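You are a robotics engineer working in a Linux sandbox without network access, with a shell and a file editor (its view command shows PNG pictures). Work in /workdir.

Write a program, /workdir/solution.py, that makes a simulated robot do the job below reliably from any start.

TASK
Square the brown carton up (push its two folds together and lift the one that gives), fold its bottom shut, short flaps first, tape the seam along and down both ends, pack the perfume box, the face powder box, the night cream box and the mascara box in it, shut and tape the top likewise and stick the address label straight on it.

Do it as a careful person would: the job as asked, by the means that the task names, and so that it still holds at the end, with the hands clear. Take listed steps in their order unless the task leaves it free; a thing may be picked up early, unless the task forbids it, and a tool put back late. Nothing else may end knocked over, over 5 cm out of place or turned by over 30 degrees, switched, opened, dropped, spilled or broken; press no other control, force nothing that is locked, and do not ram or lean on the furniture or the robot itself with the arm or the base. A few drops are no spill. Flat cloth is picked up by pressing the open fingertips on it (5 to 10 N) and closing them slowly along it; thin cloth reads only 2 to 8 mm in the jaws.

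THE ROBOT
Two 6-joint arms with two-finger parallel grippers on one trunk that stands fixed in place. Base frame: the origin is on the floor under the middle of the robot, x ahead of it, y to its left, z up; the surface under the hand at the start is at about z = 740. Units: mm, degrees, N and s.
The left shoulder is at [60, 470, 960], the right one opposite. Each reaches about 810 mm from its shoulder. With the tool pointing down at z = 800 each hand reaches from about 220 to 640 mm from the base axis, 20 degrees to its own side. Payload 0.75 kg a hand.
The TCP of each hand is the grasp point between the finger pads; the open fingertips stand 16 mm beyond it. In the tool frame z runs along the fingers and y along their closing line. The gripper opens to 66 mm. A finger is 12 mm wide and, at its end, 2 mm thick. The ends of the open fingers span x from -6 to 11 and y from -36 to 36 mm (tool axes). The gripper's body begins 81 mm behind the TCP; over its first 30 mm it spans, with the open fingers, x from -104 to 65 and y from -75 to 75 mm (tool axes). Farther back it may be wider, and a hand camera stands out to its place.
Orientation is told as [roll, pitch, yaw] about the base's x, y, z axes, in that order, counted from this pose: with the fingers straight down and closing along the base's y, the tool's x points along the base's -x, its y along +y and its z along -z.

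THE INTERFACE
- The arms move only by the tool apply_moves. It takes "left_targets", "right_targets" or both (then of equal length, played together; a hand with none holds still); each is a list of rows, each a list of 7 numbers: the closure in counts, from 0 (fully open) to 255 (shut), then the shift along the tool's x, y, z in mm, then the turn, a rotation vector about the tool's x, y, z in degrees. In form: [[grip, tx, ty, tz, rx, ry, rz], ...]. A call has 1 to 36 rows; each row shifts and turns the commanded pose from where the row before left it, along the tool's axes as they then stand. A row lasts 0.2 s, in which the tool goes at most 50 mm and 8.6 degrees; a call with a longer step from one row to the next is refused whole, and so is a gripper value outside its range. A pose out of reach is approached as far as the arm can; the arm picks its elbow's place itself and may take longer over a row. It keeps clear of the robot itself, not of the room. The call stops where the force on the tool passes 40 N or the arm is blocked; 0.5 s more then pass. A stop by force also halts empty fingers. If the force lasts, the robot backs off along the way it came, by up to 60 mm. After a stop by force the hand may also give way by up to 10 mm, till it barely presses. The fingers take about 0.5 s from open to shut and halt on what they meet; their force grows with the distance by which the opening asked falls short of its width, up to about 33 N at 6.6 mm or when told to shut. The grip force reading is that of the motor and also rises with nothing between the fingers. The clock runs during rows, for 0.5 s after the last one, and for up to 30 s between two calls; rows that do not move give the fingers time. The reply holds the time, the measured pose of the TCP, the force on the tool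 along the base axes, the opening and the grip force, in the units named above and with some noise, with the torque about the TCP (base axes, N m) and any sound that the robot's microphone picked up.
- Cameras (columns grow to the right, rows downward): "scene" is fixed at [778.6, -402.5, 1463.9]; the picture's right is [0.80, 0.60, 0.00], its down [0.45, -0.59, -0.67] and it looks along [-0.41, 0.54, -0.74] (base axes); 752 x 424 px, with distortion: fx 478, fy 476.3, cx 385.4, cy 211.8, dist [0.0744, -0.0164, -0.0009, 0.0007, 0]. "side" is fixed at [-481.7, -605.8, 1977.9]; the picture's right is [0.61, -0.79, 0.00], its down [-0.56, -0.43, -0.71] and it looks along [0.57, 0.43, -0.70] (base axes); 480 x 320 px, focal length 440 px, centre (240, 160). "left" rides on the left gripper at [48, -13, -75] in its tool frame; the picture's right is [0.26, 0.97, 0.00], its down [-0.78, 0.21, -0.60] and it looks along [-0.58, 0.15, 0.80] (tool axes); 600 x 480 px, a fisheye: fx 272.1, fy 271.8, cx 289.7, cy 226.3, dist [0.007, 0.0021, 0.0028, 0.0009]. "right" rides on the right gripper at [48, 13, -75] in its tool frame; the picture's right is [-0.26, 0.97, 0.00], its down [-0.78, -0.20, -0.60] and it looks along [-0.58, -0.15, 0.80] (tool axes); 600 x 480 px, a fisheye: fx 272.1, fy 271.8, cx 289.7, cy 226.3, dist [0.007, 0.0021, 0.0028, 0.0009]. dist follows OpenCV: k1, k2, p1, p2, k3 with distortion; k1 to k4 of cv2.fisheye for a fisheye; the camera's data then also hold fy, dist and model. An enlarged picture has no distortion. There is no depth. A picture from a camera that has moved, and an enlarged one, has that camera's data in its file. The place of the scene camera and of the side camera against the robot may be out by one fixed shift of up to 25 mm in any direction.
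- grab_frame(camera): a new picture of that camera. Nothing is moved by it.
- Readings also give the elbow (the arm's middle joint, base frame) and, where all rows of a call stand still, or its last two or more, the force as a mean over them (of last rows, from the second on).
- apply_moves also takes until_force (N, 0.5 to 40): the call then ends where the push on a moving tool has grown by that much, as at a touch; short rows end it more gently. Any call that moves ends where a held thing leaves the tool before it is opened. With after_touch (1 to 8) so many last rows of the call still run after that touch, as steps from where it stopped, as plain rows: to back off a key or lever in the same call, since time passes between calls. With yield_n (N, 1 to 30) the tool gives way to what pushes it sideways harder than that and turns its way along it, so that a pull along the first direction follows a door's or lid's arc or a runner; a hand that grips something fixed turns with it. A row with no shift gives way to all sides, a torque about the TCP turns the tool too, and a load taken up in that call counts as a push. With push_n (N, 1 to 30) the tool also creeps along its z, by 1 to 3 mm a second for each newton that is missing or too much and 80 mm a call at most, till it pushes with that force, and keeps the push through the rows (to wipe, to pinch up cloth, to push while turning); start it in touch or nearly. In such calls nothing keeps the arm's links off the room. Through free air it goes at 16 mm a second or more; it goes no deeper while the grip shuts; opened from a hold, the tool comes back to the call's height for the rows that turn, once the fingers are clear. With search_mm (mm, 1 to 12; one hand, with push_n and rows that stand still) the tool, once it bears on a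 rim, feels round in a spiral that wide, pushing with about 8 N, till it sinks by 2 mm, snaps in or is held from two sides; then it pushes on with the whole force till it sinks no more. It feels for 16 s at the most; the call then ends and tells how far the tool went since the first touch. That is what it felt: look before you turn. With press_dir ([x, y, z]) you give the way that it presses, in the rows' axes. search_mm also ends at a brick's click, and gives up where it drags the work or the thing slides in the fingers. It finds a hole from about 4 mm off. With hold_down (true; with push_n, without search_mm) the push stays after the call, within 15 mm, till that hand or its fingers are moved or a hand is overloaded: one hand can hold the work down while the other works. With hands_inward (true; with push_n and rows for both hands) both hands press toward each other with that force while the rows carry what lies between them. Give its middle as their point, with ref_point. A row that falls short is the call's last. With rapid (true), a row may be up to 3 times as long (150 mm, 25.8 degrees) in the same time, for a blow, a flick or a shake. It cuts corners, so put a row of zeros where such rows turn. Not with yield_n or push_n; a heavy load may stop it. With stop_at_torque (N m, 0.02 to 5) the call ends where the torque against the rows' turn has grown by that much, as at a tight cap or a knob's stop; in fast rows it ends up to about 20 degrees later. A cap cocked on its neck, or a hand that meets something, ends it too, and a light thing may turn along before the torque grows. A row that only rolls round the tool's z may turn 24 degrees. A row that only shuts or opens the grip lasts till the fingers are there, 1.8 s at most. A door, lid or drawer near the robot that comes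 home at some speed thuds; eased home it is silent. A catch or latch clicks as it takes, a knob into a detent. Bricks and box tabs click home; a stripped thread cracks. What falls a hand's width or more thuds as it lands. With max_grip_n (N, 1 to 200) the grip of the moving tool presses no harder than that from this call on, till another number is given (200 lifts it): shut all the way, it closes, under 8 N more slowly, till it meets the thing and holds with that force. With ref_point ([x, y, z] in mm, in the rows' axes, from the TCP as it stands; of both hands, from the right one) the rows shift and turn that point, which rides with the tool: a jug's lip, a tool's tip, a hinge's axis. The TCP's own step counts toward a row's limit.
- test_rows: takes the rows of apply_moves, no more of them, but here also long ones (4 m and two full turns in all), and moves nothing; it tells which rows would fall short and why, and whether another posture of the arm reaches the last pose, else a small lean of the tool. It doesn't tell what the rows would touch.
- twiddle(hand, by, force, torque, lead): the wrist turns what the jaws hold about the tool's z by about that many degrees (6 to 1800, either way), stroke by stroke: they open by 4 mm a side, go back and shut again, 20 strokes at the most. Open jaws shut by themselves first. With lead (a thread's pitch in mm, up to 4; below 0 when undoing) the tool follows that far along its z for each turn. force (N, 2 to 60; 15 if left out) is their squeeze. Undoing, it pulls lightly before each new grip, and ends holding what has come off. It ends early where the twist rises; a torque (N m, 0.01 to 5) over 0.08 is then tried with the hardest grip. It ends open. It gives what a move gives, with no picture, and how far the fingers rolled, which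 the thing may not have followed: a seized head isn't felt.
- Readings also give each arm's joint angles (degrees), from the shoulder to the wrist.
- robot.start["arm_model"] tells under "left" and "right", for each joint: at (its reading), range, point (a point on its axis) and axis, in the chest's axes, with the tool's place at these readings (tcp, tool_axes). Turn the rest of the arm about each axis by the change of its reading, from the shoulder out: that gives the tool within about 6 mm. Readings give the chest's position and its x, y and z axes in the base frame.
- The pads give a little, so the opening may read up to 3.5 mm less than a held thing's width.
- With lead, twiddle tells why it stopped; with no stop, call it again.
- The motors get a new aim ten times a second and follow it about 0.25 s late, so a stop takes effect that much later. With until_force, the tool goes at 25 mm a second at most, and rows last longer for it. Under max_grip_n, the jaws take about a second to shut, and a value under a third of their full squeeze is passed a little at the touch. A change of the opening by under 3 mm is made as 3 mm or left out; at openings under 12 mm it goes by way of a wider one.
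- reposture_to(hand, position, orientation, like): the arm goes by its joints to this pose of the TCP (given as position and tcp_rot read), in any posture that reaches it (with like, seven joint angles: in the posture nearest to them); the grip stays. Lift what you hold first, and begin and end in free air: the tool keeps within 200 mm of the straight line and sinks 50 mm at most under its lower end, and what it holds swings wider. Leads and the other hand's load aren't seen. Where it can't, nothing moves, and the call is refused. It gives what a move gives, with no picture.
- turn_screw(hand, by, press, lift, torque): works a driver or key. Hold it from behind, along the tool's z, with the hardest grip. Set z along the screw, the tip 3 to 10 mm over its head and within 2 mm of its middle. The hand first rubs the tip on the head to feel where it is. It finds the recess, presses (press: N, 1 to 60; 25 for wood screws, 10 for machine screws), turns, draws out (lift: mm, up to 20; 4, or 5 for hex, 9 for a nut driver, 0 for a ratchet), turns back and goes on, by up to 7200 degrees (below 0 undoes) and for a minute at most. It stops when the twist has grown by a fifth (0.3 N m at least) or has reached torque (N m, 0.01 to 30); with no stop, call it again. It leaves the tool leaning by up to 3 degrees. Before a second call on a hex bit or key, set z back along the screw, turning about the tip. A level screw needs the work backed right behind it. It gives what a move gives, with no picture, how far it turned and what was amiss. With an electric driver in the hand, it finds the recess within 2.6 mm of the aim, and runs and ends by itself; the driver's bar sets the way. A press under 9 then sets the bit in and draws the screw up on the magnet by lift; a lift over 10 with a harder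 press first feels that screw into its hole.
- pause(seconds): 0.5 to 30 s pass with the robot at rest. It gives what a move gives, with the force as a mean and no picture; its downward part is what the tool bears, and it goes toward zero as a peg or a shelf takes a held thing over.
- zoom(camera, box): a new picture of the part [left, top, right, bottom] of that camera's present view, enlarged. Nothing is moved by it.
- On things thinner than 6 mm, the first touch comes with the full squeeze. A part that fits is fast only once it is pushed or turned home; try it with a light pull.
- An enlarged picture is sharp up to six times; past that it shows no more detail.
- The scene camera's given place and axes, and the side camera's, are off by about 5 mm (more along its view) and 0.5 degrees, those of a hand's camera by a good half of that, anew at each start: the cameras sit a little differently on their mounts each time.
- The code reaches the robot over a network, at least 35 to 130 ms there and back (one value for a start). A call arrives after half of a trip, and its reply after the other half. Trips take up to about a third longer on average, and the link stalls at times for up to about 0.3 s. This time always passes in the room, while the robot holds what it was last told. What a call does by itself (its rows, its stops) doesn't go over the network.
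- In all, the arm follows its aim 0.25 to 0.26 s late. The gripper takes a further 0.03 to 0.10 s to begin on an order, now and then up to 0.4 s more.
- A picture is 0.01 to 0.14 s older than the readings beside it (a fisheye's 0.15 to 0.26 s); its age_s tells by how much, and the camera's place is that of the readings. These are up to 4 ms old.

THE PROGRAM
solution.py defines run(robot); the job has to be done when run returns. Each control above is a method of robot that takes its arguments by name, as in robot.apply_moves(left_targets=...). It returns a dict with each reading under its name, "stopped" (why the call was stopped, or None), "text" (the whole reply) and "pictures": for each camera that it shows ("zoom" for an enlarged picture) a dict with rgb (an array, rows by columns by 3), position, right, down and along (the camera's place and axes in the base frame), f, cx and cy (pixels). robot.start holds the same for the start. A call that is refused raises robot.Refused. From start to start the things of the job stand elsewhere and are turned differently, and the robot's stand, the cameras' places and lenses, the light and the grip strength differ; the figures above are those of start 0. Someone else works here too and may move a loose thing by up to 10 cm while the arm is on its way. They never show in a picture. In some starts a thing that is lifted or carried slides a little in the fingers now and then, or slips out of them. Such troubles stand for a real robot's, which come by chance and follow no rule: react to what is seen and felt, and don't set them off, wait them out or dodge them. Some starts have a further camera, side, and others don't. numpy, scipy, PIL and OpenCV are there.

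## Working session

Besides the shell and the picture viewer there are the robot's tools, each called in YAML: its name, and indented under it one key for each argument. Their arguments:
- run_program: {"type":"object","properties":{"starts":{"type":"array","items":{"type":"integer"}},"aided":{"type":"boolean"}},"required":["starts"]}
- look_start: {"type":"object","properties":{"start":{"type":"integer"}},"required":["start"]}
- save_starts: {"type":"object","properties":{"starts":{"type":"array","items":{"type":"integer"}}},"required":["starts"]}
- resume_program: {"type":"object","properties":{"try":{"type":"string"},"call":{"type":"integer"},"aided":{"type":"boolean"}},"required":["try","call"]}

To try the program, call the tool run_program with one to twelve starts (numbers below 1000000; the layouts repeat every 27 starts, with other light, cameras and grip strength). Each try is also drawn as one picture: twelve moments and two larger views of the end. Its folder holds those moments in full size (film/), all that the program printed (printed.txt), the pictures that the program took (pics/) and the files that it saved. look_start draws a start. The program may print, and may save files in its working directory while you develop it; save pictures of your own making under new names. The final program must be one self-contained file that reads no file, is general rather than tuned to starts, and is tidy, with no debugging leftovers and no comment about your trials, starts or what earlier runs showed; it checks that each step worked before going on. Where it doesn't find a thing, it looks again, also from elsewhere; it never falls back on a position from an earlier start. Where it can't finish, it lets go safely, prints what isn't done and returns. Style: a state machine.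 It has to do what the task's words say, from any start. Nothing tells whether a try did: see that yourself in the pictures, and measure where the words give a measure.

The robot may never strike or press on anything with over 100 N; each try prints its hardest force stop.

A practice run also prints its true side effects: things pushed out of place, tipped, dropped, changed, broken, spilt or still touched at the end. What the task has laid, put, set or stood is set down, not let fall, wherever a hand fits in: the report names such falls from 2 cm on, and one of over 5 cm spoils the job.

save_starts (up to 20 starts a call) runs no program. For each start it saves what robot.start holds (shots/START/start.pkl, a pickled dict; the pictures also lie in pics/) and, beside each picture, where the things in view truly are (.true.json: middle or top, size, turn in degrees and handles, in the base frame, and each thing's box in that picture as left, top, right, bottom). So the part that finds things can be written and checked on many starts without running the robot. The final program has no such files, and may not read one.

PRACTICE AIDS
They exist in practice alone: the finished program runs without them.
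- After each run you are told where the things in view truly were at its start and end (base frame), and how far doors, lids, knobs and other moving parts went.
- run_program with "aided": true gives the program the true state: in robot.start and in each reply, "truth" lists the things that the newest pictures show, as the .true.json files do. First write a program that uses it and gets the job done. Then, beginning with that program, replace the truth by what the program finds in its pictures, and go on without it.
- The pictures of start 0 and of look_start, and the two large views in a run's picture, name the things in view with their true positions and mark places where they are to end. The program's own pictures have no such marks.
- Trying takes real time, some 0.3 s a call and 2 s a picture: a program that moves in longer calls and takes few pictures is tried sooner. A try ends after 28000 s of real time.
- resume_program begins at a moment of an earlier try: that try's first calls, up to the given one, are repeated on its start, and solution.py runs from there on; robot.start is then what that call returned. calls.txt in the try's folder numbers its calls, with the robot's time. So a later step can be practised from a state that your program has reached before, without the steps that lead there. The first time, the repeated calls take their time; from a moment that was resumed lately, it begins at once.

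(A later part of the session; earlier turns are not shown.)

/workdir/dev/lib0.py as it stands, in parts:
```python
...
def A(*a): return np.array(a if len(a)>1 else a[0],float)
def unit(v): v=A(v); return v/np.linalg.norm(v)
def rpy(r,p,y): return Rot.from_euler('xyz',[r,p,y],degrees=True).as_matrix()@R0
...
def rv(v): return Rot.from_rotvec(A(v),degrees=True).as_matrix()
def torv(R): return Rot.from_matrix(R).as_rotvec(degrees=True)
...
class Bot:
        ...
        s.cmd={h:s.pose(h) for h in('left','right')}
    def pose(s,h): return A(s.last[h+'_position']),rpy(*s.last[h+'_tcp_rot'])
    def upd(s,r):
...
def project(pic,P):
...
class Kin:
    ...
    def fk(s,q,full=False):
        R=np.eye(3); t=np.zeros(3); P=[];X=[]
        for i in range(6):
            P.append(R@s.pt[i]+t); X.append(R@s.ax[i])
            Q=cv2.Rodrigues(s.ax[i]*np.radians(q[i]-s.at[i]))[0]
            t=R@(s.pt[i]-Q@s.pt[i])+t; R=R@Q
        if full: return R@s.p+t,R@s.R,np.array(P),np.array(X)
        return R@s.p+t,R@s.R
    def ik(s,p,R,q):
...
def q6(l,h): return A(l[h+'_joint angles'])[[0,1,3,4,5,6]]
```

```bash
cd /workdir; ls runs/006_start1 runs/006_start12 .; cat > dev/ov.py <<'E'
import sys; sys.path.insert(0,'dev')
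from lib0 import *
import pickle
d=pickle.load(open(sys.argv[1],'rb')); ims=[]
for t in d['truth'].values():
    if 'carton' in t['name']: print(t)
def seg(im,pic,a,b,c):
    P=project(pic,np.linspace(a,b,20)); cv2.polylines(im,[(P*16).astype(np.int32)],False,c,1,cv2.LINE_AA,4)
for o in d['out'][::3][:9]:
    pic=o['pic']; im=pic['rgb'][:,:,::-1].copy()
    C=[A(x,y,752) for x,y in((280,-135),(510,-135),(510,205),(280,205))]
    for i in range(4): seg(im,pic,C[i],C[(i+1)%4],(0,255,0))
    for t in d['truth'].values():
        if t['name'].endswith('box') or 'feeder' in t['name']:
            s=A(t['size'])/2; R=rv([0,0,t['yaw']]); C=[A(t['centre'])+R@(s*A(x,y,1)) for x,y in((1,1),(1,-1),(-1,-1),(-1,1))]
            for i in range(4): seg(im,pic,C[i],C[(i+1)%4],(0,255,255))
    ims.append(im)
cv2.imwrite('v/a.png',np.vstack([np.hstack(ims[i*3:i*3+3]) for i in range(3)]))
E
python3 dev/ov.py runs/006_start1/cal.pkl
```

```text
.:
dev
pics
runs
shots
solution.py
start0
v

runs/006_start1:
cal.pkl
calls.txt
film
film.png
pics
printed.txt
solution.py

runs/006_start12:
cal.pkl
calls.txt
film
film.png
pics
printed.txt
solution.py
{'name': 'brown carton inside', 'top': [355.0, 105.0, 813.0], 'size': [188.0, 128.0], 'yaw': -90.0}
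{'name': 'brown carton left bottom flap', 'centre': [318.0, 135.0, 748.0], 'handles': [[290.0, 113.0, 749.0]], 'moves': 'turns', 'axis': [0.0, -1.0, 0.03], 'pivot': [353.0, 135.0, 748.0], 'now': 0.0, 'shut_open': [90.0, 0.0]}
{'name': 'brown carton front bottom flap', 'centre': [314.0, 105.0, 742.0], 'handles': [[286.0, 137.0, 742.0]], 'moves': 'turns', 'axis': [0.0, 1.0, 0.0], 'pivot': [349.0, 105.0, 742.0], 'now': 0.0, 'shut_open': [90.0, 0.0]}
{'name': 'brown carton left wall', 'centre': [395.0, 135.0, 748.0], 'moves': 'turns', 'axis': [-1.0, 0.0, 0.0], 'pivot': [395.0, 65.0, 749.0], 'now': 2.0, 'shut_open': [90.0, 0.0]}
{'name': 'brown carton back bottom flap', 'centre': [314.0, -35.0, 751.0], 'handles': [[286.0, -67.0, 751.0]], 'moves': 'turns', 'axis': [0.0, -1.0, 0.0], 'pivot': [349.0, -35.0, 751.0], 'now': 0.0, 'shut_open': [90.0, 0.0]}
{'name': 'brown carton right bottom flap', 'centre': [318.0, -65.0, 744.0], 'handles': [[290.0, -43.0, 743.0]], 'moves': 'turns', 'axis': [0.0, 1.0, -0.03], 'pivot': [353.0, -65.0, 744.0], 'now': -0.0, 'shut_open': [90.0, 0.0]}
{'name': 'brown carton left top flap', 'centre': [472.0, 135.0, 748.0], 'handles': [[500.0, 135.0, 748.0]], 'moves': 'turns', 'axis': [0.0, 1.0, -0.03], 'pivot': [437.0, 135.0, 748.0], 'now': 0.0, 'shut_open': [90.0, 0.0]}
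{'name': 'brown carton front top flap', 'centre': [476.0, 105.0, 742.0], 'handles': [[504.0, 105.0, 742.0]], 'moves': 'turns', 'axis': [0.0, -1.0, 0.0], 'pivot': [441.0, 105.0, 742.0], 'now': 0.0, 'shut_open': [90.0, 0.0]}
{'name': 'brown carton back wall', 'centre': [395.0, -35.0, 751.0], 'moves': 'turns', 'axis': [-1.0, 0.0, 0.0], 'pivot': [395.0, -135.0, 749.0], 'now': 178.0, 'shut_open': [90.0, 0.0]}
{'name': 'brown carton right wall', 'centre': [395.0, -65.0, 744.0], 'moves': 'turns', 'axis': [-1.0, 0.0, 0.0], 'pivot': [395.0, 5.0, 743.0], 'now': 2.0, 'shut_open': [90.0, 0.0]}
{'name': 'brown carton back top flap', 'centre': [476.0, -35.0, 751.0], 'handles': [[504.0, -35.0, 751.0]], 'moves': 'turns', 'axis': [0.0, 1.0, 0.0], 'pivot': [441.0, -35.0, 751.0], 'now': 0.0, 'shut_open': [90.0, 0.0]}
{'name': 'brown carton', 'centre': [395.0, 105.0, 742.0], 'size': [200.0, 91.0, 4.0], 'yaw': -90.0, 'tilt': 0, 'foot_top_z': [740.0, 743.0]}
{'name': 'brown carton right top flap', 'centre': [472.0, -65.0, 744.0], 'handles': [[500.0, -65.0, 744.0]], 'moves': 'turns', 'axis': [0.0, -1.0, 0.03], 'pivot': [437.0, -65.0, 744.0], 'now': -0.0, 'shut_open': [90.0, 0.0]}
```

View /workdir/v/a.png

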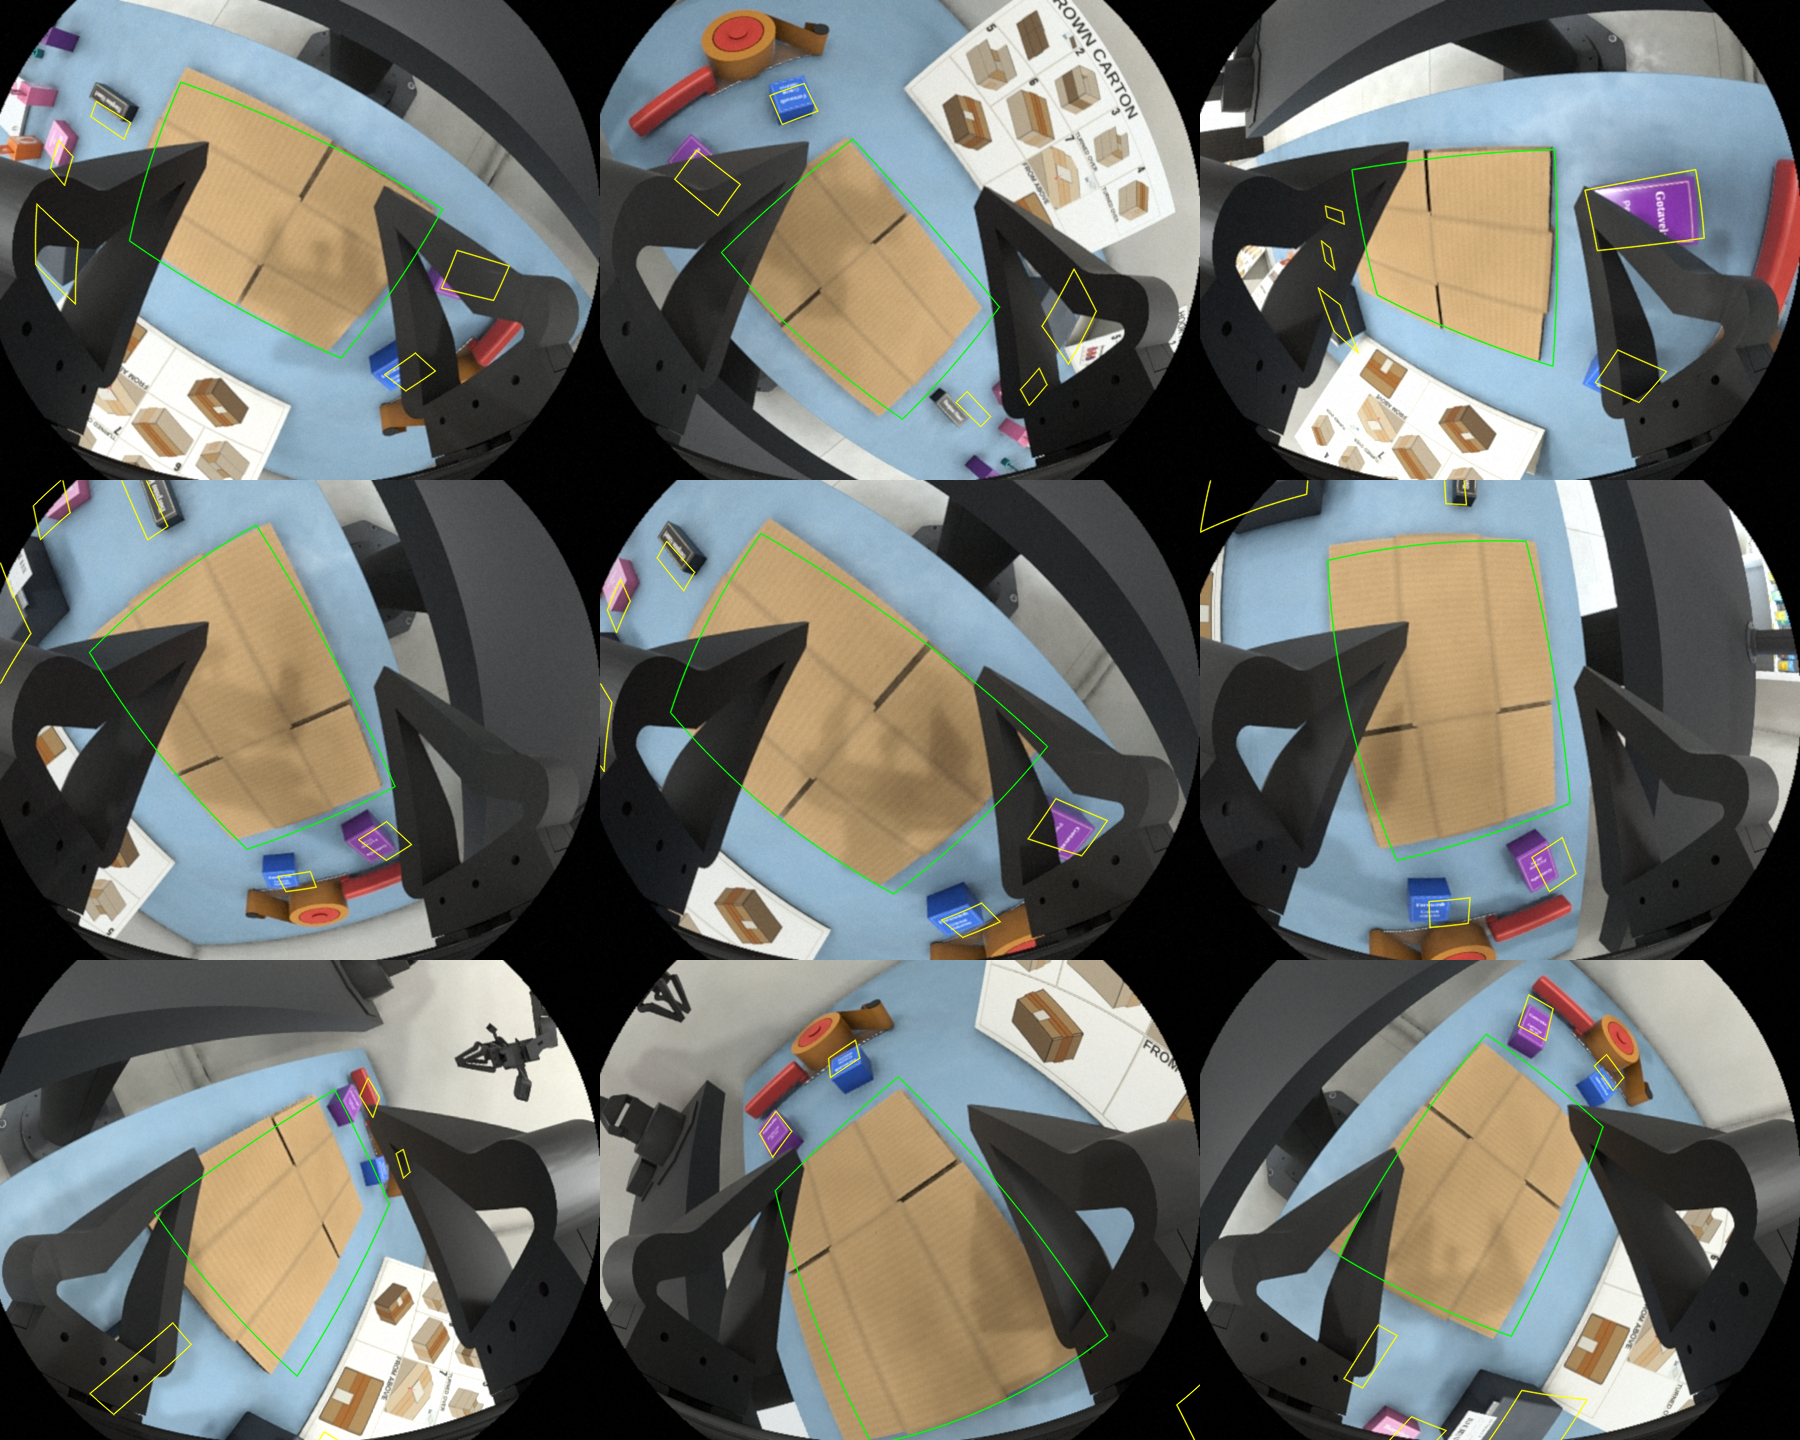

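```bash
cd /workdir; cat > dev/cal1.py <<'E'
import sys; sys.path.insert(0,'dev')
from lib0 import *
import pickle
from scipy.optimize import least_squares
from scipy.ndimage import map_coordinates
def moved(pic,x):
    Q=rv(x[:3]); p=dict(pic); p['position']=A(pic['position'])+x[3:6]
    for k in('right','down','along'): p[k]=Q@A(pic[k])
    return p
def blue(rgb):
    f=rgb.astype(np.float32); return (f[...,2]-f[...,0])/(f.sum(2)+30)*3
def samples(pic):
    # silhouette of flat carton: boxes (x0,x1,y0,y1,z0,z1)
    out=[]
    def edge(a,b,n,z0,z1):
        a,b,n=A(a),A(b),A(n)
        for t in np.linspace(.06,.94,int(np.linalg.norm(b-a)/6)):
            p=a+(b-a)*t; z=z0 if (pic['position'][:2]-p)@n>0 else z1
            out.append((A(*p,z),A(*n,0),A(*unit(b-a),0)))
    for s in(1,-1):
        edge((395+s*116,-130),(395+s*116,60),(s,0),749 if 0 else 742.5,752.5)
        edge((395+s*116,70),(395+s*116,200),(s,0),740.5,744)
        edge((395+s*48,-131.5),(395+s*112,-131.5),(0,-1),744,752)
        edge((395+s*48,201.5),(395+s*112,201.5),(0,1),740.5,748)
    edge((352,-135),(438,-135),(0,-1),744,752); edge((352,205),(438,205),(0,1),740.5,748)
    return [np.array(z) for z in zip(*out)]
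def fit(pic):
    S=cv2.GaussianBlur(blue(pic['rgb']),(0,0),.7); V=pic['rgb'].mean(2); x=np.zeros(6)
    for w in(30,20,10,5,3,3):
        c=moved(pic,x); P,N,T=samples(c); u=project(c,P); t=project(c,P+T)-u; t/=np.linalg.norm(t,axis=1)[:,None]
        n=np.c_[t[:,1],-t[:,0]]; n*=np.sign(np.sum(n*(project(c,P+N)-u),1))[:,None]
        ss=np.arange(-w-2,w+2.1,.5); g=u[:,None]+ss[None,:,None]*n[:,None]
        pr=map_coordinates(S,[g[...,1],g[...,0]],order=1)
        d=np.minimum(pr[:,8:],.25)-np.maximum(pr[:,:-8],-.5); d[(pr[:,8:]<.1)|(pr[:,:-8]>-.25)]=0
        gr=pr[:,5:-3]-pr[:,3:-5]; k=np.argmax((d>0)*gr,1); ok=(d[np.arange(len(k)),k]>0)
        m=u+ss[4:-4][k][:,None]*n
        f=lambda x: np.r_[np.sum((project(moved(pic,x),P[ok])-m[ok])*n[ok],1),x[:3]/10,x[3:]/(3 if w>8 else 30)]
        r=least_squares(f,x,loss='soft_l1',f_scale=max(.5,w/6)); x=r.x
    C=np.sqrt(np.diag(np.linalg.inv(r.jac.T@r.jac)))*.5
    return x,ok.sum(),np.median(np.abs(r.fun)),C
if __name__=='__main__':
  for fn in sys.argv[1:]:
    d=pickle.load(open(fn,'rb'))
    for o in d['out']:
        h=o['h']; x,n,e,C=fit(o['pic']); o['fit']=(x,n,e,C); p=A(o[h+'_position']); R=rpy(*o[h+'_tcp_rot']); c=A(o['pic']['position'])
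        dp=rv(x[:3])@(p-c)+c+x[3:]-p
        print(h[0],q6(o,h).round(0),'rot',R.T@x[:3],'tcp base',dp,'tool',R.T@dp,n,'%.2f'%e,'%.1f'%C[3:].max(),'sag',p-o['cmd'][0])
    pickle.dump(d,open(fn+'2','wb'))
E
python3 dev/cal1.py runs/006_start1/cal.pkl runs/006_start12/cal.pkl
```

```text
l [47. 22. 82. 26. 74. 50.] rot [-0.2 -1.3 -4.4] tcp base [ 4.5 -3.2 -3. ] tool [-4.9 -3.2  2.5] 127 0.02 1.1 sag [-3.4  3.1 -6.5]
l [ 27.  17. 104.  40.  75. -11.] rot [-1.3 -0.5 -4.3] tcp base [ 3.  -5.1 -4.3] tool [-5.7 -0.6  4.5] 130 0.04 1.5 sag [ -0.3   1.  -11.5]
l [ 18.  17. 102.  60.  90.  31.] rot [-1.3 -1.5 -4.8] tcp base [ 0.3 -4.5 -8. ] tool [-6.2 -0.   6.8] 112 0.01 4.3 sag [-2.8  0.6 -7.7]
l [ 65.  24.  79. 133. -84. 111.] rot [-0.4  0.8 -4.7] tcp base [-5.5 -6.  -0.1] tool [-5.8  1.7 -5.5] 135 0.02 1.6 sag [-0.3  2.5 -7.5]
l [ 39.  25. 101.  56.  48.  38.] rot [-0.3 -0.9 -3.8] tcp base [ 1.5 -1.2 -4.8] tool [-3.1  0.5  4.1] 124 0.05 0.8 sag [ -1.5   0.6 -15.6]
l [ 44.  24.  73.  33.  67. 100.] rot [ 0.6 -1.  -4.1] tcp base [ 0.6 -0.2 -4.2] tool [-2.5 -0.1  3.5] 149 0.03 1.2 sag [  0.7   1.8 -22.3]
l [ 23.  10. 121.  41.  66. -26.] rot [-1.5 -1.2 -3.7] tcp base [-0.2 -4.8 -7.9] tool [-2.9  1.2  8.7] 116 0.45 1.7 sag [-1.8  0.4 -7.9]
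l [ 50.   3. 125.  84.  23.  41.] rot [ 0.1 -0.4 -3.8] tcp base [-0.5 -0.6 -3.8] tool [-1.9  2.2  2.6] 144 0.01 1.2 sag [ -0.2   0.2 -11. ]
l [27. 31. 74. 58. 88. 56.] rot [-0.6 -1.8 -4.3] tcp base [-1.8 -3.7 -8.5] tool [-5.   0.9  7.9] 123 0.01 2.3 sag [-1.5  1.  -7.5]
l [ 58.  39.  58.  14.  78. 102.] rot [ 0.3 -1.2 -4.5] tcp base [ 2.7 -3.5 -2.6] tool [-0.1 -4.3  2.8] 146 0.08 1.6 sag [-3.2  3.7 -8.7]
l [42. 28. 83. 33. 72. 49.] rot [-0.2 -1.3 -4.2] tcp base [ 3.  -2.  -4.1] tool [-4.  -1.8  3.2] 119 0.03 0.9 sag [ -0.9   0.7 -15.5]
l [ 52.  45.  52.  -0.  63. 162.] rot [ 1.   0.4 -3.9] tcp base [-4.2 -0.5 -0.5] tool [-1.1  4.2 -0.3] 123 0.02 0.7 sag [ -2.1   3.7 -10.1]
l [47. 27. 90. 31. 63. 53.] rot [ 0.1 -0.9 -4.1] tcp base [ 3.9 -0.8 -3.2] tool [-4.5 -1.5  1.9] 117 0.11 1.0 sag [ -1.6   1.2 -15.2]
l [ 44.   7. 116.  46.  51.  34.] rot [ 0.1 -1.  -3.5] tcp base [ 2.4 -0.4 -5.3] tool [-4.1  1.4  3.9] 124 0.04 1.3 sag [ -1.9   0.6 -10.5]
l [32. 30. 86. 51. 69. 47.] rot [-0.6 -1.4 -4. ] tcp base [ 0.4 -2.1 -6.4] tool [-3.7  0.3  5.7] 125 0.02 0.7 sag [-2.7  2.6 -8.1]
l [ 39.  47.  46.  37.  87. 106.] rot [ 0.8 -1.3 -4.3] tcp base [-1.8 -0.1 -5.2] tool [-2.4  0.6  4.8] 153 0.02 0.7 sag [-0.3  2.2 -9. ]
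r [ 49.  24. 110.  94.  46.  12.] rot [-0.9  1.9 -4.1] tcp base [9.6 1.  6. ] tool [-2.6 10.5 -3.5] 125 0.05 0.8 sag [-2.7 -4.3 -7.1]
r [41. 27. 77. 49. 51. 94.] rot [ 1.   1.5 -4.1] tcp base [ 5.6 -3.6  0.5] tool [-3.2  4.9 -3.2] 136 0.03 2.3 sag [ -2.2  -1.7 -10. ]
r [ 30.  17. 127.  83.  62. -26.] rot [-2.   0.9 -4.3] tcp base [10.9  1.7  7.6] tool [-7.5  9.9 -5. ] 147 0.33 0.9 sag [-2.3 -0.3 -9.1]
r [ 58.  18. 112.  96.  12.  42.] rot [ 0.4  1.6 -3.7] tcp base [ 7.2 -1.   2.4] tool [-1.7  7.4 -0.5] 145 0.03 0.7 sag [-2.  -4.8 -8.6]
r [46. 20. 87. 45. 68. 43.] rot [-0.7  2.  -4.8] tcp base [ 5.5 -1.7  2.9] tool [-3.6  1.8 -5. ] 140 0.03 1.0 sag [-2.6 -1.3 -7.6]
r [38. 36. 90. 93. 34. 84.] rot [ 1.1  1.5 -3.7] tcp base [ 5.6 -2.   1.5] tool [ 2.8  5.3 -1.3] 118 0.01 0.7 sag [-1.3 -0.3 -5. ]
r [65. 38. 64. 10. 68. 81.] rot [ 1.7  1.4 -4.1] tcp base [5.1 3.2 0.9] tool [-3.7  4.9 -0.6] 110 0.05 1.3 sag [-0.7 -3.4 -9.3]
r [ 43.  35.  66.   0.  80. -79.] rot [-0.6 -1.2 -4.6] tcp base [-4.5 -2.6  0.4] tool [-0.1  5.2 -0.3] 124 0.02 1.1 sag [ -1.6   0.1 -19.3]
r [ 45.  14. 101.  54.  46.  50.] rot [-0.2  1.9 -4.2] tcp base [ 6.1 -1.2  2.3] tool [-3.9  4.3 -3. ] 129 0.04 1.1 sag [  0.7  -1.5 -15.8]
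r [53. 50. 49. 42. 64. 89.] rot [ 1.   1.4 -4.4] tcp base [ 4.9 -1.2  2.3] tool [-1.8  3.6 -3.8] 99 0.03 1.2 sag [ -0.3  -2.9 -10.6]
r [53. 46. 54. 42. 72. 78.] rot [ 0.9  1.9 -4.5] tcp base [ 6.3 -1.3  2.8] tool [-2.8  3.6 -5.3] 101 0.04 1.0 sag [ -2.   -0.8 -24.5]
r [ 46.  30.  82.  47.  29. 112.] rot [ 1.2  0.8 -3.7] tcp base [ 4.5 -3.8 -1. ] tool [-2.9  5.1 -1.1] 142 0.02 0.7 sag [ -1.5  -0.3 -24. ]
r [42. 16. 98. 47. 64. 32.] rot [-0.8  1.8 -4.5] tcp base [6.  0.8 3.5] tool [-4.   4.1 -4. ] 120 0.02 1.0 sag [ -0.2   1.  -13.9]
r [56. 32. 80. 36. 31. 93.] rot [ 0.9  1.1 -3.8] tcp base [ 6.2 -3.6  0.7] tool [-5.1  4.5 -2.4] 138 0.03 0.9 sag [ -3.1  -3.3 -10.8]
r [56. 32. 69. 33. 68. 74.] rot [ 0.7  2.  -4.5] tcp base [ 6.4 -1.2  3. ] tool [-4.1  3.  -5. ] 113 0.04 1.3 sag [ 0.1 -2.8 -9.4]
r [ 39.  31.  77.   0.  74. -83.] rot [-0.7 -1.4 -4.4] tcp base [-4.5 -2.6  0. ] tool [-0.2  5.2  0.2] 122 0.06 1.0 sag [ -1.9   0.3 -16.5]
l [47. 22. 82. 26. 74. 50.] rot [ 1.   2.  -1.9] tcp base [ 3.8 -1.6  6.2] tool [-1.3 -3.9 -6.2] 125 0.03 1.1 sag [-3.3  3.6 -7.2]
l [ 27.  17. 104.  41.  75. -11.] rot [ 2.9 -0.2 -1.6] tcp base [ 5.  -1.2  9.1] tool [-3.  -5.4 -8.5] 128 0.04 1.3 sag [ -0.7   1.2 -11.3]
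l [ 18.  17. 102.  60.  90.  31.] rot [ 2.4  1.5 -0.7] tcp base [ 9.5  0.2 10.5] tool [  2.7 -10.   -9.5] 127 0.01 3.8 sag [-2.4  1.3 -6.7]
l [ 65.  24.  79. 133. -84. 111.] rot [ 0.9 -2.3 -1. ] tcp base [ 1.  -0.1 -4.5] tool [-2.8  0.1  3.7] 119 0.03 2.0 sag [ 0.   1.8 -8.5]
l [ 39.  25. 101.  56.  48.  38.] rot [ 1.6  1.3 -2.4] tcp base [7.6 1.5 7.4] tool [-2.5 -7.2 -7.5] 131 0.02 0.7 sag [ -2.2   0.1 -15. ]
l [ 44.  24.  73.  34.  67. 100.] rot [-0.6  1.5 -1.8] tcp base [4.6 1.4 5.5] tool [ 0.3 -4.2 -6. ] 149 0.03 1.3 sag [  0.9   1.  -22.4]
l [ 23.  10. 120.  41.  66. -26.] rot [ 2.8 -1.4 -1.6] tcp base [ 3.1 -1.9  5.3] tool [-3.  -3.7 -4.3] 130 0.04 1.4 sag [-2.1  0.7 -7.8]
l [ 50.   3. 125.  84.  23.  41.] rot [ 1.   0.7 -3. ] tcp base [8.8 2.7 5.1] tool [-2.8 -9.5 -3.8] 147 0.05 1.1 sag [ -0.3   0.5 -11.1]
l [27. 31. 74. 58. 88. 56.] rot [ 1.4  2.  -0.5] tcp base [7.2 2.6 9.2] tool [  3.   -5.6 -10.1] 119 0.01 2.9 sag [-1.8  0.8 -7.1]
l [ 58.  38.  58.  15.  77. 102.] rot [-1.5  1.4 -1.8] tcp base [ 4.7 -1.1  2.4] tool [-1.8 -4.3 -2.8] 140 0.02 1.7 sag [-2.9  3.3 -8.3]
l [42. 28. 84. 33. 72. 49.] rot [ 1.3  2.  -1.8] tcp base [ 4.9 -0.5  7.4] tool [-0.7 -4.  -7.9] 125 0.02 1.1 sag [ -1.2   1.4 -16.5]
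l [ 52.  45.  52.  -0.  63. 162.] rot [-1.4 -0.5 -1.9] tcp base [2.9 5.1 1.6] tool [-3.2 -4.7 -2.3] 126 0.06 0.6 sag [ -1.3   4.  -10.5]
l [47. 27. 91. 31. 63. 54.] rot [ 1.3  2.3 -2.1] tcp base [5.9 1.4 6.8] tool [-2.7 -2.5 -8.3] 117 0.11 0.9 sag [ -3.    2.2 -15.8]
l [ 44.   7. 115.  46.  51.  34.] rot [ 1.9  1.3 -2.3] tcp base [5.4 1.1 5.9] tool [-2.8 -4.  -6.4] 119 0.02 1.4 sag [ -1.4   0.7 -11.1]
l [32. 30. 86. 50. 69. 47.] rot [ 1.5  1.8 -1.6] tcp base [7.6 1.  8.8] tool [ 0.2 -7.2 -9.2] 127 0.01 0.9 sag [-2.8  3.3 -8. ]
l [ 39.  47.  46.  37.  87. 107.] rot [-0.9  1.7 -0.9] tcp base [5.1 2.  6.6] tool [ 1.  -2.6 -8.1] 153 0.02 0.7 sag [-0.2  2.6 -8.1]
r [ 49.  24. 110.  94.  46.  12.] rot [-2.4 -1.   1. ] tcp base [13.6 -7.1  4.6] tool [ -8.    8.9 -10.7] 104 0.42 0.9 sag [-2.8 -4.5 -7.9]
r [41. 27. 77. 49. 51. 94.] rot [-1.8  2.5  0.7] tcp base [ 6.1 -9.6  6. ] tool [ -3.    5.3 -11.4] 134 0.03 2.6 sag [-2.3 -1.7 -9.9]
r [ 30.  17. 127.  83.  63. -26.] rot [-2.1 -2.5  0.6] tcp base [12.7 -5.5  5.2] tool [ -9.2   4.9 -10.5] 147 0.46 0.9 sag [-1.8  0.2 -9.6]
r [ 58.  18. 112.  95.  12.  43.] rot [-1.5 -1.1  1.7] tcp base [  9.4 -10.2   2.5] tool [-8.3  8.8 -7.1] 135 0.08 0.7 sag [-1.5 -5.  -8.4]
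r [46. 19. 88. 44. 68. 43.] rot [-3.2  0.5 -0. ] tcp base [ 5.8 -3.5  6.9] tool [-2.2  2.4 -9.1] 139 0.02 1.1 sag [-1.3 -2.4 -7.2]
r [38. 36. 90. 92. 34. 85.] rot [-2.1  1.5  1.4] tcp base [  9.4 -12.    3.6] tool [  2.6  11.6 -10.2] 97 0.04 0.8 sag [-1.3 -0.2 -4.9]
r [65. 38. 64. 10. 68. 81.] rot [-0.5  1.7  0.7] tcp base [1.  5.  4.8] tool [ 1.2  5.8 -3.7] 108 0.04 1.7 sag [-1.4 -3.7 -8.3]
r [ 43.  35.  66.   0.  81. -79.] rot [ 0.8 -3.2 -0.1] tcp base [-2.5 -0.8  2.7] tool [-0.7  2.6 -2.6] 127 0.04 1.1 sag [ -1.8  -0.2 -19. ]
r [ 45.  14. 101.  54.  46.  50.] rot [-2.6  0.3  1. ] tcp base [ 7.3 -5.1  6. ] tool [-4.5  4.8 -8.5] 133 0.01 1.1 sag [  1.4  -1.6 -15.3]
r [53. 50. 49. 42. 64. 89.] rot [-1.7  1.6  0.4] tcp base [ 5.4 -1.1  8.5] tool [ 2.   5.2 -8.4] 80 0.04 1.9 sag [ -0.6  -2.7 -11.1]
r [52. 47. 54. 43. 72. 78.] rot [-1.8  2.3  0.4] tcp base [ 8.8 -1.3  9.6] tool [ -0.1   6.5 -11.4] 84 0.03 1.4 sag [ -1.2  -0.7 -25. ]
r [ 46.  30.  82.  47.  29. 111.] rot [-1.3  1.3  1.5] tcp base [ 6.5 -8.9  5.9] tool [-0.8  8.8 -8.9] 143 0.06 0.8 sag [ -1.6  -0.1 -22.9]
r [42. 16. 98. 47. 64. 32.] rot [-3.1 -0.2  0.3] tcp base [ 6.5 -1.8  6.6] tool [-3.2  3.8 -8. ] 121 0.03 1.0 sag [ -0.4   0.6 -13.6]
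r [56. 31. 80. 36. 31. 92.] rot [-1.5  0.8  1.5] tcp base [ 7.  -6.5  6.3] tool [-4.2  6.8 -8.2] 138 0.02 0.9 sag [ -3.9  -3.9 -11.2]
r [56. 32. 69. 33. 69. 75.] rot [-1.7  1.9  0.4] tcp base [5.7 0.  8.1] tool [-0.7  5.  -8.6] 112 0.04 1.6 sag [-0.  -3.6 -8.9]
r [ 39.  30.  77.   1.  74. -84.] rot [ 0.9 -3.2  0.3] tcp base [-2.4 -1.4  2.5] tool [-0.2  2.8 -2.4] 116 0.05 1.0 sag [ -2.7  -0.1 -16.3]
```

```bash
cd /workdir; cat > dev/cal2.py <<'E'
import sys; sys.path.insert(0,'dev')
from lib0 import *
import pickle
from scipy.optimize import least_squares
np.set_printoptions(precision=2,suppress=True,linewidth=200)
def grav(K,q):
    p,R,P,X=K.fk(q,True)
    ms=[(P[1]*.4+P[2]*.6,.8,1),(P[2]*.4+P[3]*.6,.33,2),(P[3]*.4+P[4]*.6,.42,3),(P[5],.12,4),(p-R[:,2]*110,.7,5)]
    t=np.zeros(6)
    for c,m,j in ms:
        for i in range(j+1): t[i]+=X[i]@np.cross(c-P[i],[0,0,-9.81*m])/1000
    return t
for fn in sys.argv[1:]:
  d=pickle.load(open(fn,'rb'))
  for h in('left','right'):
    K=Kin(d['model'][h],[0,0,960]); O=[o for o in d['out'] if o['h']==h]
    G=[grav(K,q6(o,h)) for o in O]
    print(fn,h,'fk err',np.max([np.linalg.norm(K.fk(q6(o,h))[0]-o[h+'_position']) for o in O]))
    for mode in(0,1,2):
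      def f(x,show=False):
        r=[]
        for o,g in zip(O,G):
            q=q6(o,h); p0,R0_=K.fk(q); dq=x[:6].copy()
            if mode>=1: dq+=x[12:18]*g
            if mode>=2: dq+=x[18:24]*np.tanh(g/.05)
            p1,R1=K.fk(q+dq); c=A(o['pic']['position']); cl=R0_.T@(c-p0)
            c1=p1+R1@(cl+x[9:12]); Q=R1@rv(x[6:9])@R0_.T
            xf,n,e,C=o['fit']
            r.append(np.r_[torv(Q)-xf[:3],c1-c-xf[3:]]/(1 if show else np.maximum(C,[.1,.1,.1,.6,.6,.6])))
        if show: return np.array(r)
        return np.r_[np.ravel(r),x[:6]/3,x[6:9]/.3,x[9:12]/3,x[12:]/3]
      x=least_squares(f,np.zeros(24),loss='soft_l1').x
      print('  off',x[:6],'cam',x[6:12],'flex',x[12:18],'bl',x[18:],'\n     rms',np.sqrt((f(x,True)**2).mean(0)))
E
python3 dev/cal2.py runs/006_start1/cal.pkl2 runs/006_start12/cal.pkl2
```

```text
runs/006_start1/cal.pkl2 left fk err 0.8283548382601534
  off [ 0.82 -0.13 -0.14 -1.1  -0.61  5.31] cam [ 0.11 -0.3  -0.02 -5.71 -0.25  1.89] flex [0. 0. 0. 0. 0. 0.] bl [0. 0. 0. 0. 0. 0.] 
     rms [0.24 0.33 0.1  1.74 1.43 1.42]
  off [ 0.82 -0.35 -0.01 -1.06 -0.62  5.31] cam [ 0.1  -0.27 -0.02 -5.76 -0.25  2.04] flex [ 0.    0.02 -0.03  0.19  0.15  0.02] bl [0. 0. 0. 0. 0. 0.] 
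     rms [0.24 0.31 0.1  1.7  1.44 1.47]
  off [ 0.8  -0.15 -0.09 -1.2  -0.67  5.25] cam [ 0.05 -0.28 -0.02 -5.66 -0.09  2.21] flex [-0.    0.02  0.02  1.58  0.68  0.01] bl [ 0.   -0.15 -0.09 -0.75 -0.12  0.25] 
     rms [0.26 0.26 0.07 1.82 1.42 1.45]
runs/006_start1/cal.pkl2 right fk err 0.708025965849928
  off [-0.81  0.28 -0.55  1.49  1.48 -5.46] cam [ 0.3   0.38 -0.05 -3.41  2.57 -0.53] flex [0. 0. 0. 0. 0. 0.] bl [0. 0. 0. 0. 0. 0.] 
     rms [0.31 0.26 0.13 0.85 2.02 0.91]
  off [-0.83  0.61 -0.47  1.66  1.4  -5.55] cam [ 0.44  0.33 -0.05 -3.19  2.62 -0.56] flex [ 0.   -0.04 -0.01  0.21 -0.95 -0.01] bl [0. 0. 0. 0. 0. 0.] 
     rms [0.32 0.19 0.09 1.11 1.94 0.63]
  off [-0.82  0.35 -0.31  1.96  1.35 -5.52] cam [ 0.41  0.41 -0.05 -2.96  2.67 -0.91] flex [ 0.   -0.04  0.02 -0.27 -1.23 -0.  ] bl [-0.    0.35 -0.31  0.53  0.12 -0.08] 
     rms [0.29 0.2  0.09 1.05 2.01 0.63]
runs/006_start12/cal.pkl2 left fk err 0.7530037904980881
  off [-1.01  0.49 -0.55  2.35  1.11  0.2 ] cam [ 0.24 -0.23  0.01  0.4  -1.77 -3.91] flex [0. 0. 0. 0. 0. 0.] bl [0. 0. 0. 0. 0. 0.] 
     rms [0.27 0.23 0.1  1.15 1.63 1.39]
  off [-1.01  0.95 -1.18  2.28  1.08  0.18] cam [ 0.25 -0.26  0.01  0.62 -1.83 -4.14] flex [-0.   -0.05  0.17 -0.25 -0.33 -0.  ] bl [0. 0. 0. 0. 0. 0.] 
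     rms [0.26 0.23 0.1  1.21 1.66 1.25]
  off [-1.03  0.51 -0.63  2.16  1.04  0.1 ] cam [ 0.22 -0.3   0.01  0.61 -1.76 -3.95] flex [ 0.   -0.06  0.19  0.85  0.17  0.  ] bl [ 0.    0.51 -0.63 -0.62 -0.16  0.1 ] 
     rms [0.3  0.19 0.07 1.25 1.66 1.29]
runs/006_start12/cal.pkl2 right fk err 0.7612571862091218
  off [-1.11 -0.93  1.25  2.81 -1.05 -1.72] cam [ 0.04  0.03 -0.02 -0.34  0.33 -0.92] flex [0. 0. 0. 0. 0. 0.] bl [0. 0. 0. 0. 0. 0.] 
     rms [0.39 0.25 0.12 1.72 2.45 0.83]
  off [-1.13 -1.17  1.01  3.09 -1.18 -1.86] cam [ 0.2  -0.02 -0.02 -0.02  0.06 -1.08] flex [-0.    0.03  0.07  0.57 -0.67  0.02] bl [0. 0. 0. 0. 0. 0.] 
     rms [0.36 0.25 0.12 1.86 2.4  0.72]
  off [-1.11 -0.56  0.53  3.46 -1.18 -1.79] cam [ 0.15  0.06 -0.02  0.18  0.19 -1.43] flex [-0.    0.03  0.06 -0.06 -0.8  -0.  ] bl [ 0.   -0.56  0.53  0.65  0.08 -0.08] 
     rms [0.33 0.26 0.11 1.82 2.44 0.73]
```

```bash
cd /workdir; cat > dev/cal3.py <<'E'
import sys; sys.path.insert(0,'dev'); fns=sys.argv[1:]; sys.argv=sys.argv[:1]
from cal2 import *
for fn in fns:
  d=pickle.load(open(fn,'rb'))
  for h in('left','right'):
    K=Kin(d['model'][h],[0,0,960]); O=[o for o in d['out'] if o['h']==h]; prev=None; rows=[]
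    for o in O:
        q=q6(o,h); p0,R0_=K.fk(q); pm=A(o[h+'_position']); Rm=rpy(*o[h+'_tcp_rot'])
        qc,e=K.ik(o['cmd'][0]-pm+p0,o['cmd'][1]@Rm.T@R0_,q)
        if prev is not None:
            rows.append((q-qc,np.sign(qc-prev),grav(K,q)))
            if fn==fns[0] and h=='left': print((qc-prev).round(0),q-qc,grav(K,q),o[h+'_contact_force'])
        prev=q
    E,S,G=map(np.array,zip(*rows))
    for j in range(6):
        M=np.c_[S[:,j],G[:,j]] if 0<j<5 else S[:,j:j+1]; c=np.linalg.lstsq(M,E[:,j],rcond=None)[0]; print(h,j,c,'res %.2f'%(E[:,j]-M@c).std(),end=' | ')
    print()
E
python3 dev/cal3.py runs/006_start1/cal.pkl2 runs/006_start12/cal.pkl2
```

```text
[-20.  -7.  22.  15.   1. -61.] [ 0.08  1.62 -0.02 -0.43 -0.25  0.54] [ 0.    6.09  3.21 -0.4  -0.24  0.  ] [5.2, -1.9, -2.0]
[-9. -0. -3. 19. 15. 42.] [ 0.19  0.55  0.67 -0.5  -0.25 -0.  ] [ 0.    6.11  3.22 -0.56 -0.35  0.  ] [-3.2, 0.8, -0.6]
[  47.    6.  -24.   73. -175.   80.] [-0.16  0.4   0.75  0.2   0.11 -0.27] [ 0.    7.26  3.75  0.53  0.11 -0.  ] [-1.5, 5.5, -0.8]
[-26.  -1.  22. -77. 133. -73.] [ 0.18  1.72  0.13 -0.05 -0.53  0.49] [ 0.    6.99  3.38 -0.37 -0.09  0.  ] [4.7, -3.3, -2.8]
[  5.  -2. -29. -23.  19.  62.] [-0.12  1.69  1.04 -0.16 -0.22 -0.04] [ 0.    7.62  4.05 -0.37  0.15 -0.  ] [0.5, -0.9, -3.8]
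[ -21.  -16.   48.    8.   -1. -126.] [ 0.21  1.33 -0.   -0.27 -0.15  0.22] [ 0.    5.06  2.86 -0.34 -0.26  0.  ] [1.9, -1.0, -1.3]
[ 27.  -8.   4.  43. -43.  67.] [ 0.06  1.33 -0.04 -0.62 -0.12  0.59] [ 0.    5.09  3.6  -0.22 -0.12  0.  ] [3.0, -3.7, -1.5]
[-23.  28. -51. -26.  66.  15.] [ 0.01  0.42  0.73 -0.16 -0.12 -0.1 ] [ 0.    7.79  3.66 -0.6  -0.18 -0.  ] [-4.6, 2.8, -0.1]
[ 31.   7. -17. -43. -11.  46.] [ 0.11  0.26  1.09 -0.08  0.08  0.03] [ 0.    8.63  3.93 -0.18  0.07 -0.  ] [-3.8, 5.3, -0.3]
[-16. -12.  26.  19.  -5. -53.] [ 0.08  1.91 -0.11 -0.24  0.06  0.16] [ 0.    7.5   3.6  -0.36 -0.08  0.  ] [4.7, -4.7, -0.3]
[ 10.  17. -32. -33.  -9. 114.] [-0.07  0.51  0.67  0.05  0.29  0.06] [ 0.    9.21  4.08  0.    0.24 -0.  ] [-3.8, 5.2, 0.6]
[  -5.  -20.   38.   32.   -0. -109.] [ 0.16  1.93 -0.21 -0.38  0.1   0.28] [ 0.    7.28  3.48 -0.31 -0.05  0.  ] [3.5, -4.6, -2.0]
[ -3. -22.  25.  15. -13. -19.] [ 0.18  1.42  0.02 -0.31  0.11  0.39] [ 0.    5.35  3.47 -0.35 -0.03  0.  ] [3.7, -3.0, -0.5]
[-12.  23. -30.   4.  18.  13.] [-0.03  0.53  0.62 -0.29  0.03 -0.16] [ 0.    7.58  3.52 -0.48 -0.15  0.  ] [-5.2, 2.7, 1.2]
[  7.  17. -41. -14.  18.  59.] [-0.14  0.3   1.15 -0.01 -0.5  -0.51] [ 0.    9.11  3.88 -0.44 -0.01 -0.  ] [-2.9, 3.0, -0.4]
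left 0 [-0.09] res 0.09 | left 1 [-0.67  0.13] res 0.28 | left 2 [-0.41  0.11] res 0.16 | left 3 [-0.14  0.57] res 0.12 | left 4 [-0.13  0.49] res 0.16 | left 5 [-0.17] res 0.24 | 
right 0 [-0.13] res 0.07 | right 1 [-0.77  0.15] res 0.12 | right 2 [-0.37  0.13] res 0.18 | right 3 [-0.11  0.42] res 0.15 | right 4 [-0.24  0.29] res 0.21 | right 5 [-0.22] res 0.16 | 
left 0 [-0.09] res 0.09 | left 1 [-0.67  0.13] res 0.31 | left 2 [-0.36  0.12] res 0.13 | left 3 [-0.2   0.57] res 0.13 | left 4 [-0.13  0.16] res 0.16 | left 5 [-0.13] res 0.21 | 
right 0 [-0.08] res 0.07 | right 1 [-0.71  0.13] res 0.37 | right 2 [-0.39  0.12] res 0.13 | right 3 [-0.05  0.57] res 0.20 | right 4 [-0.19  0.18] res 0.19 | right 5 [-0.18] res 0.27 | 
```

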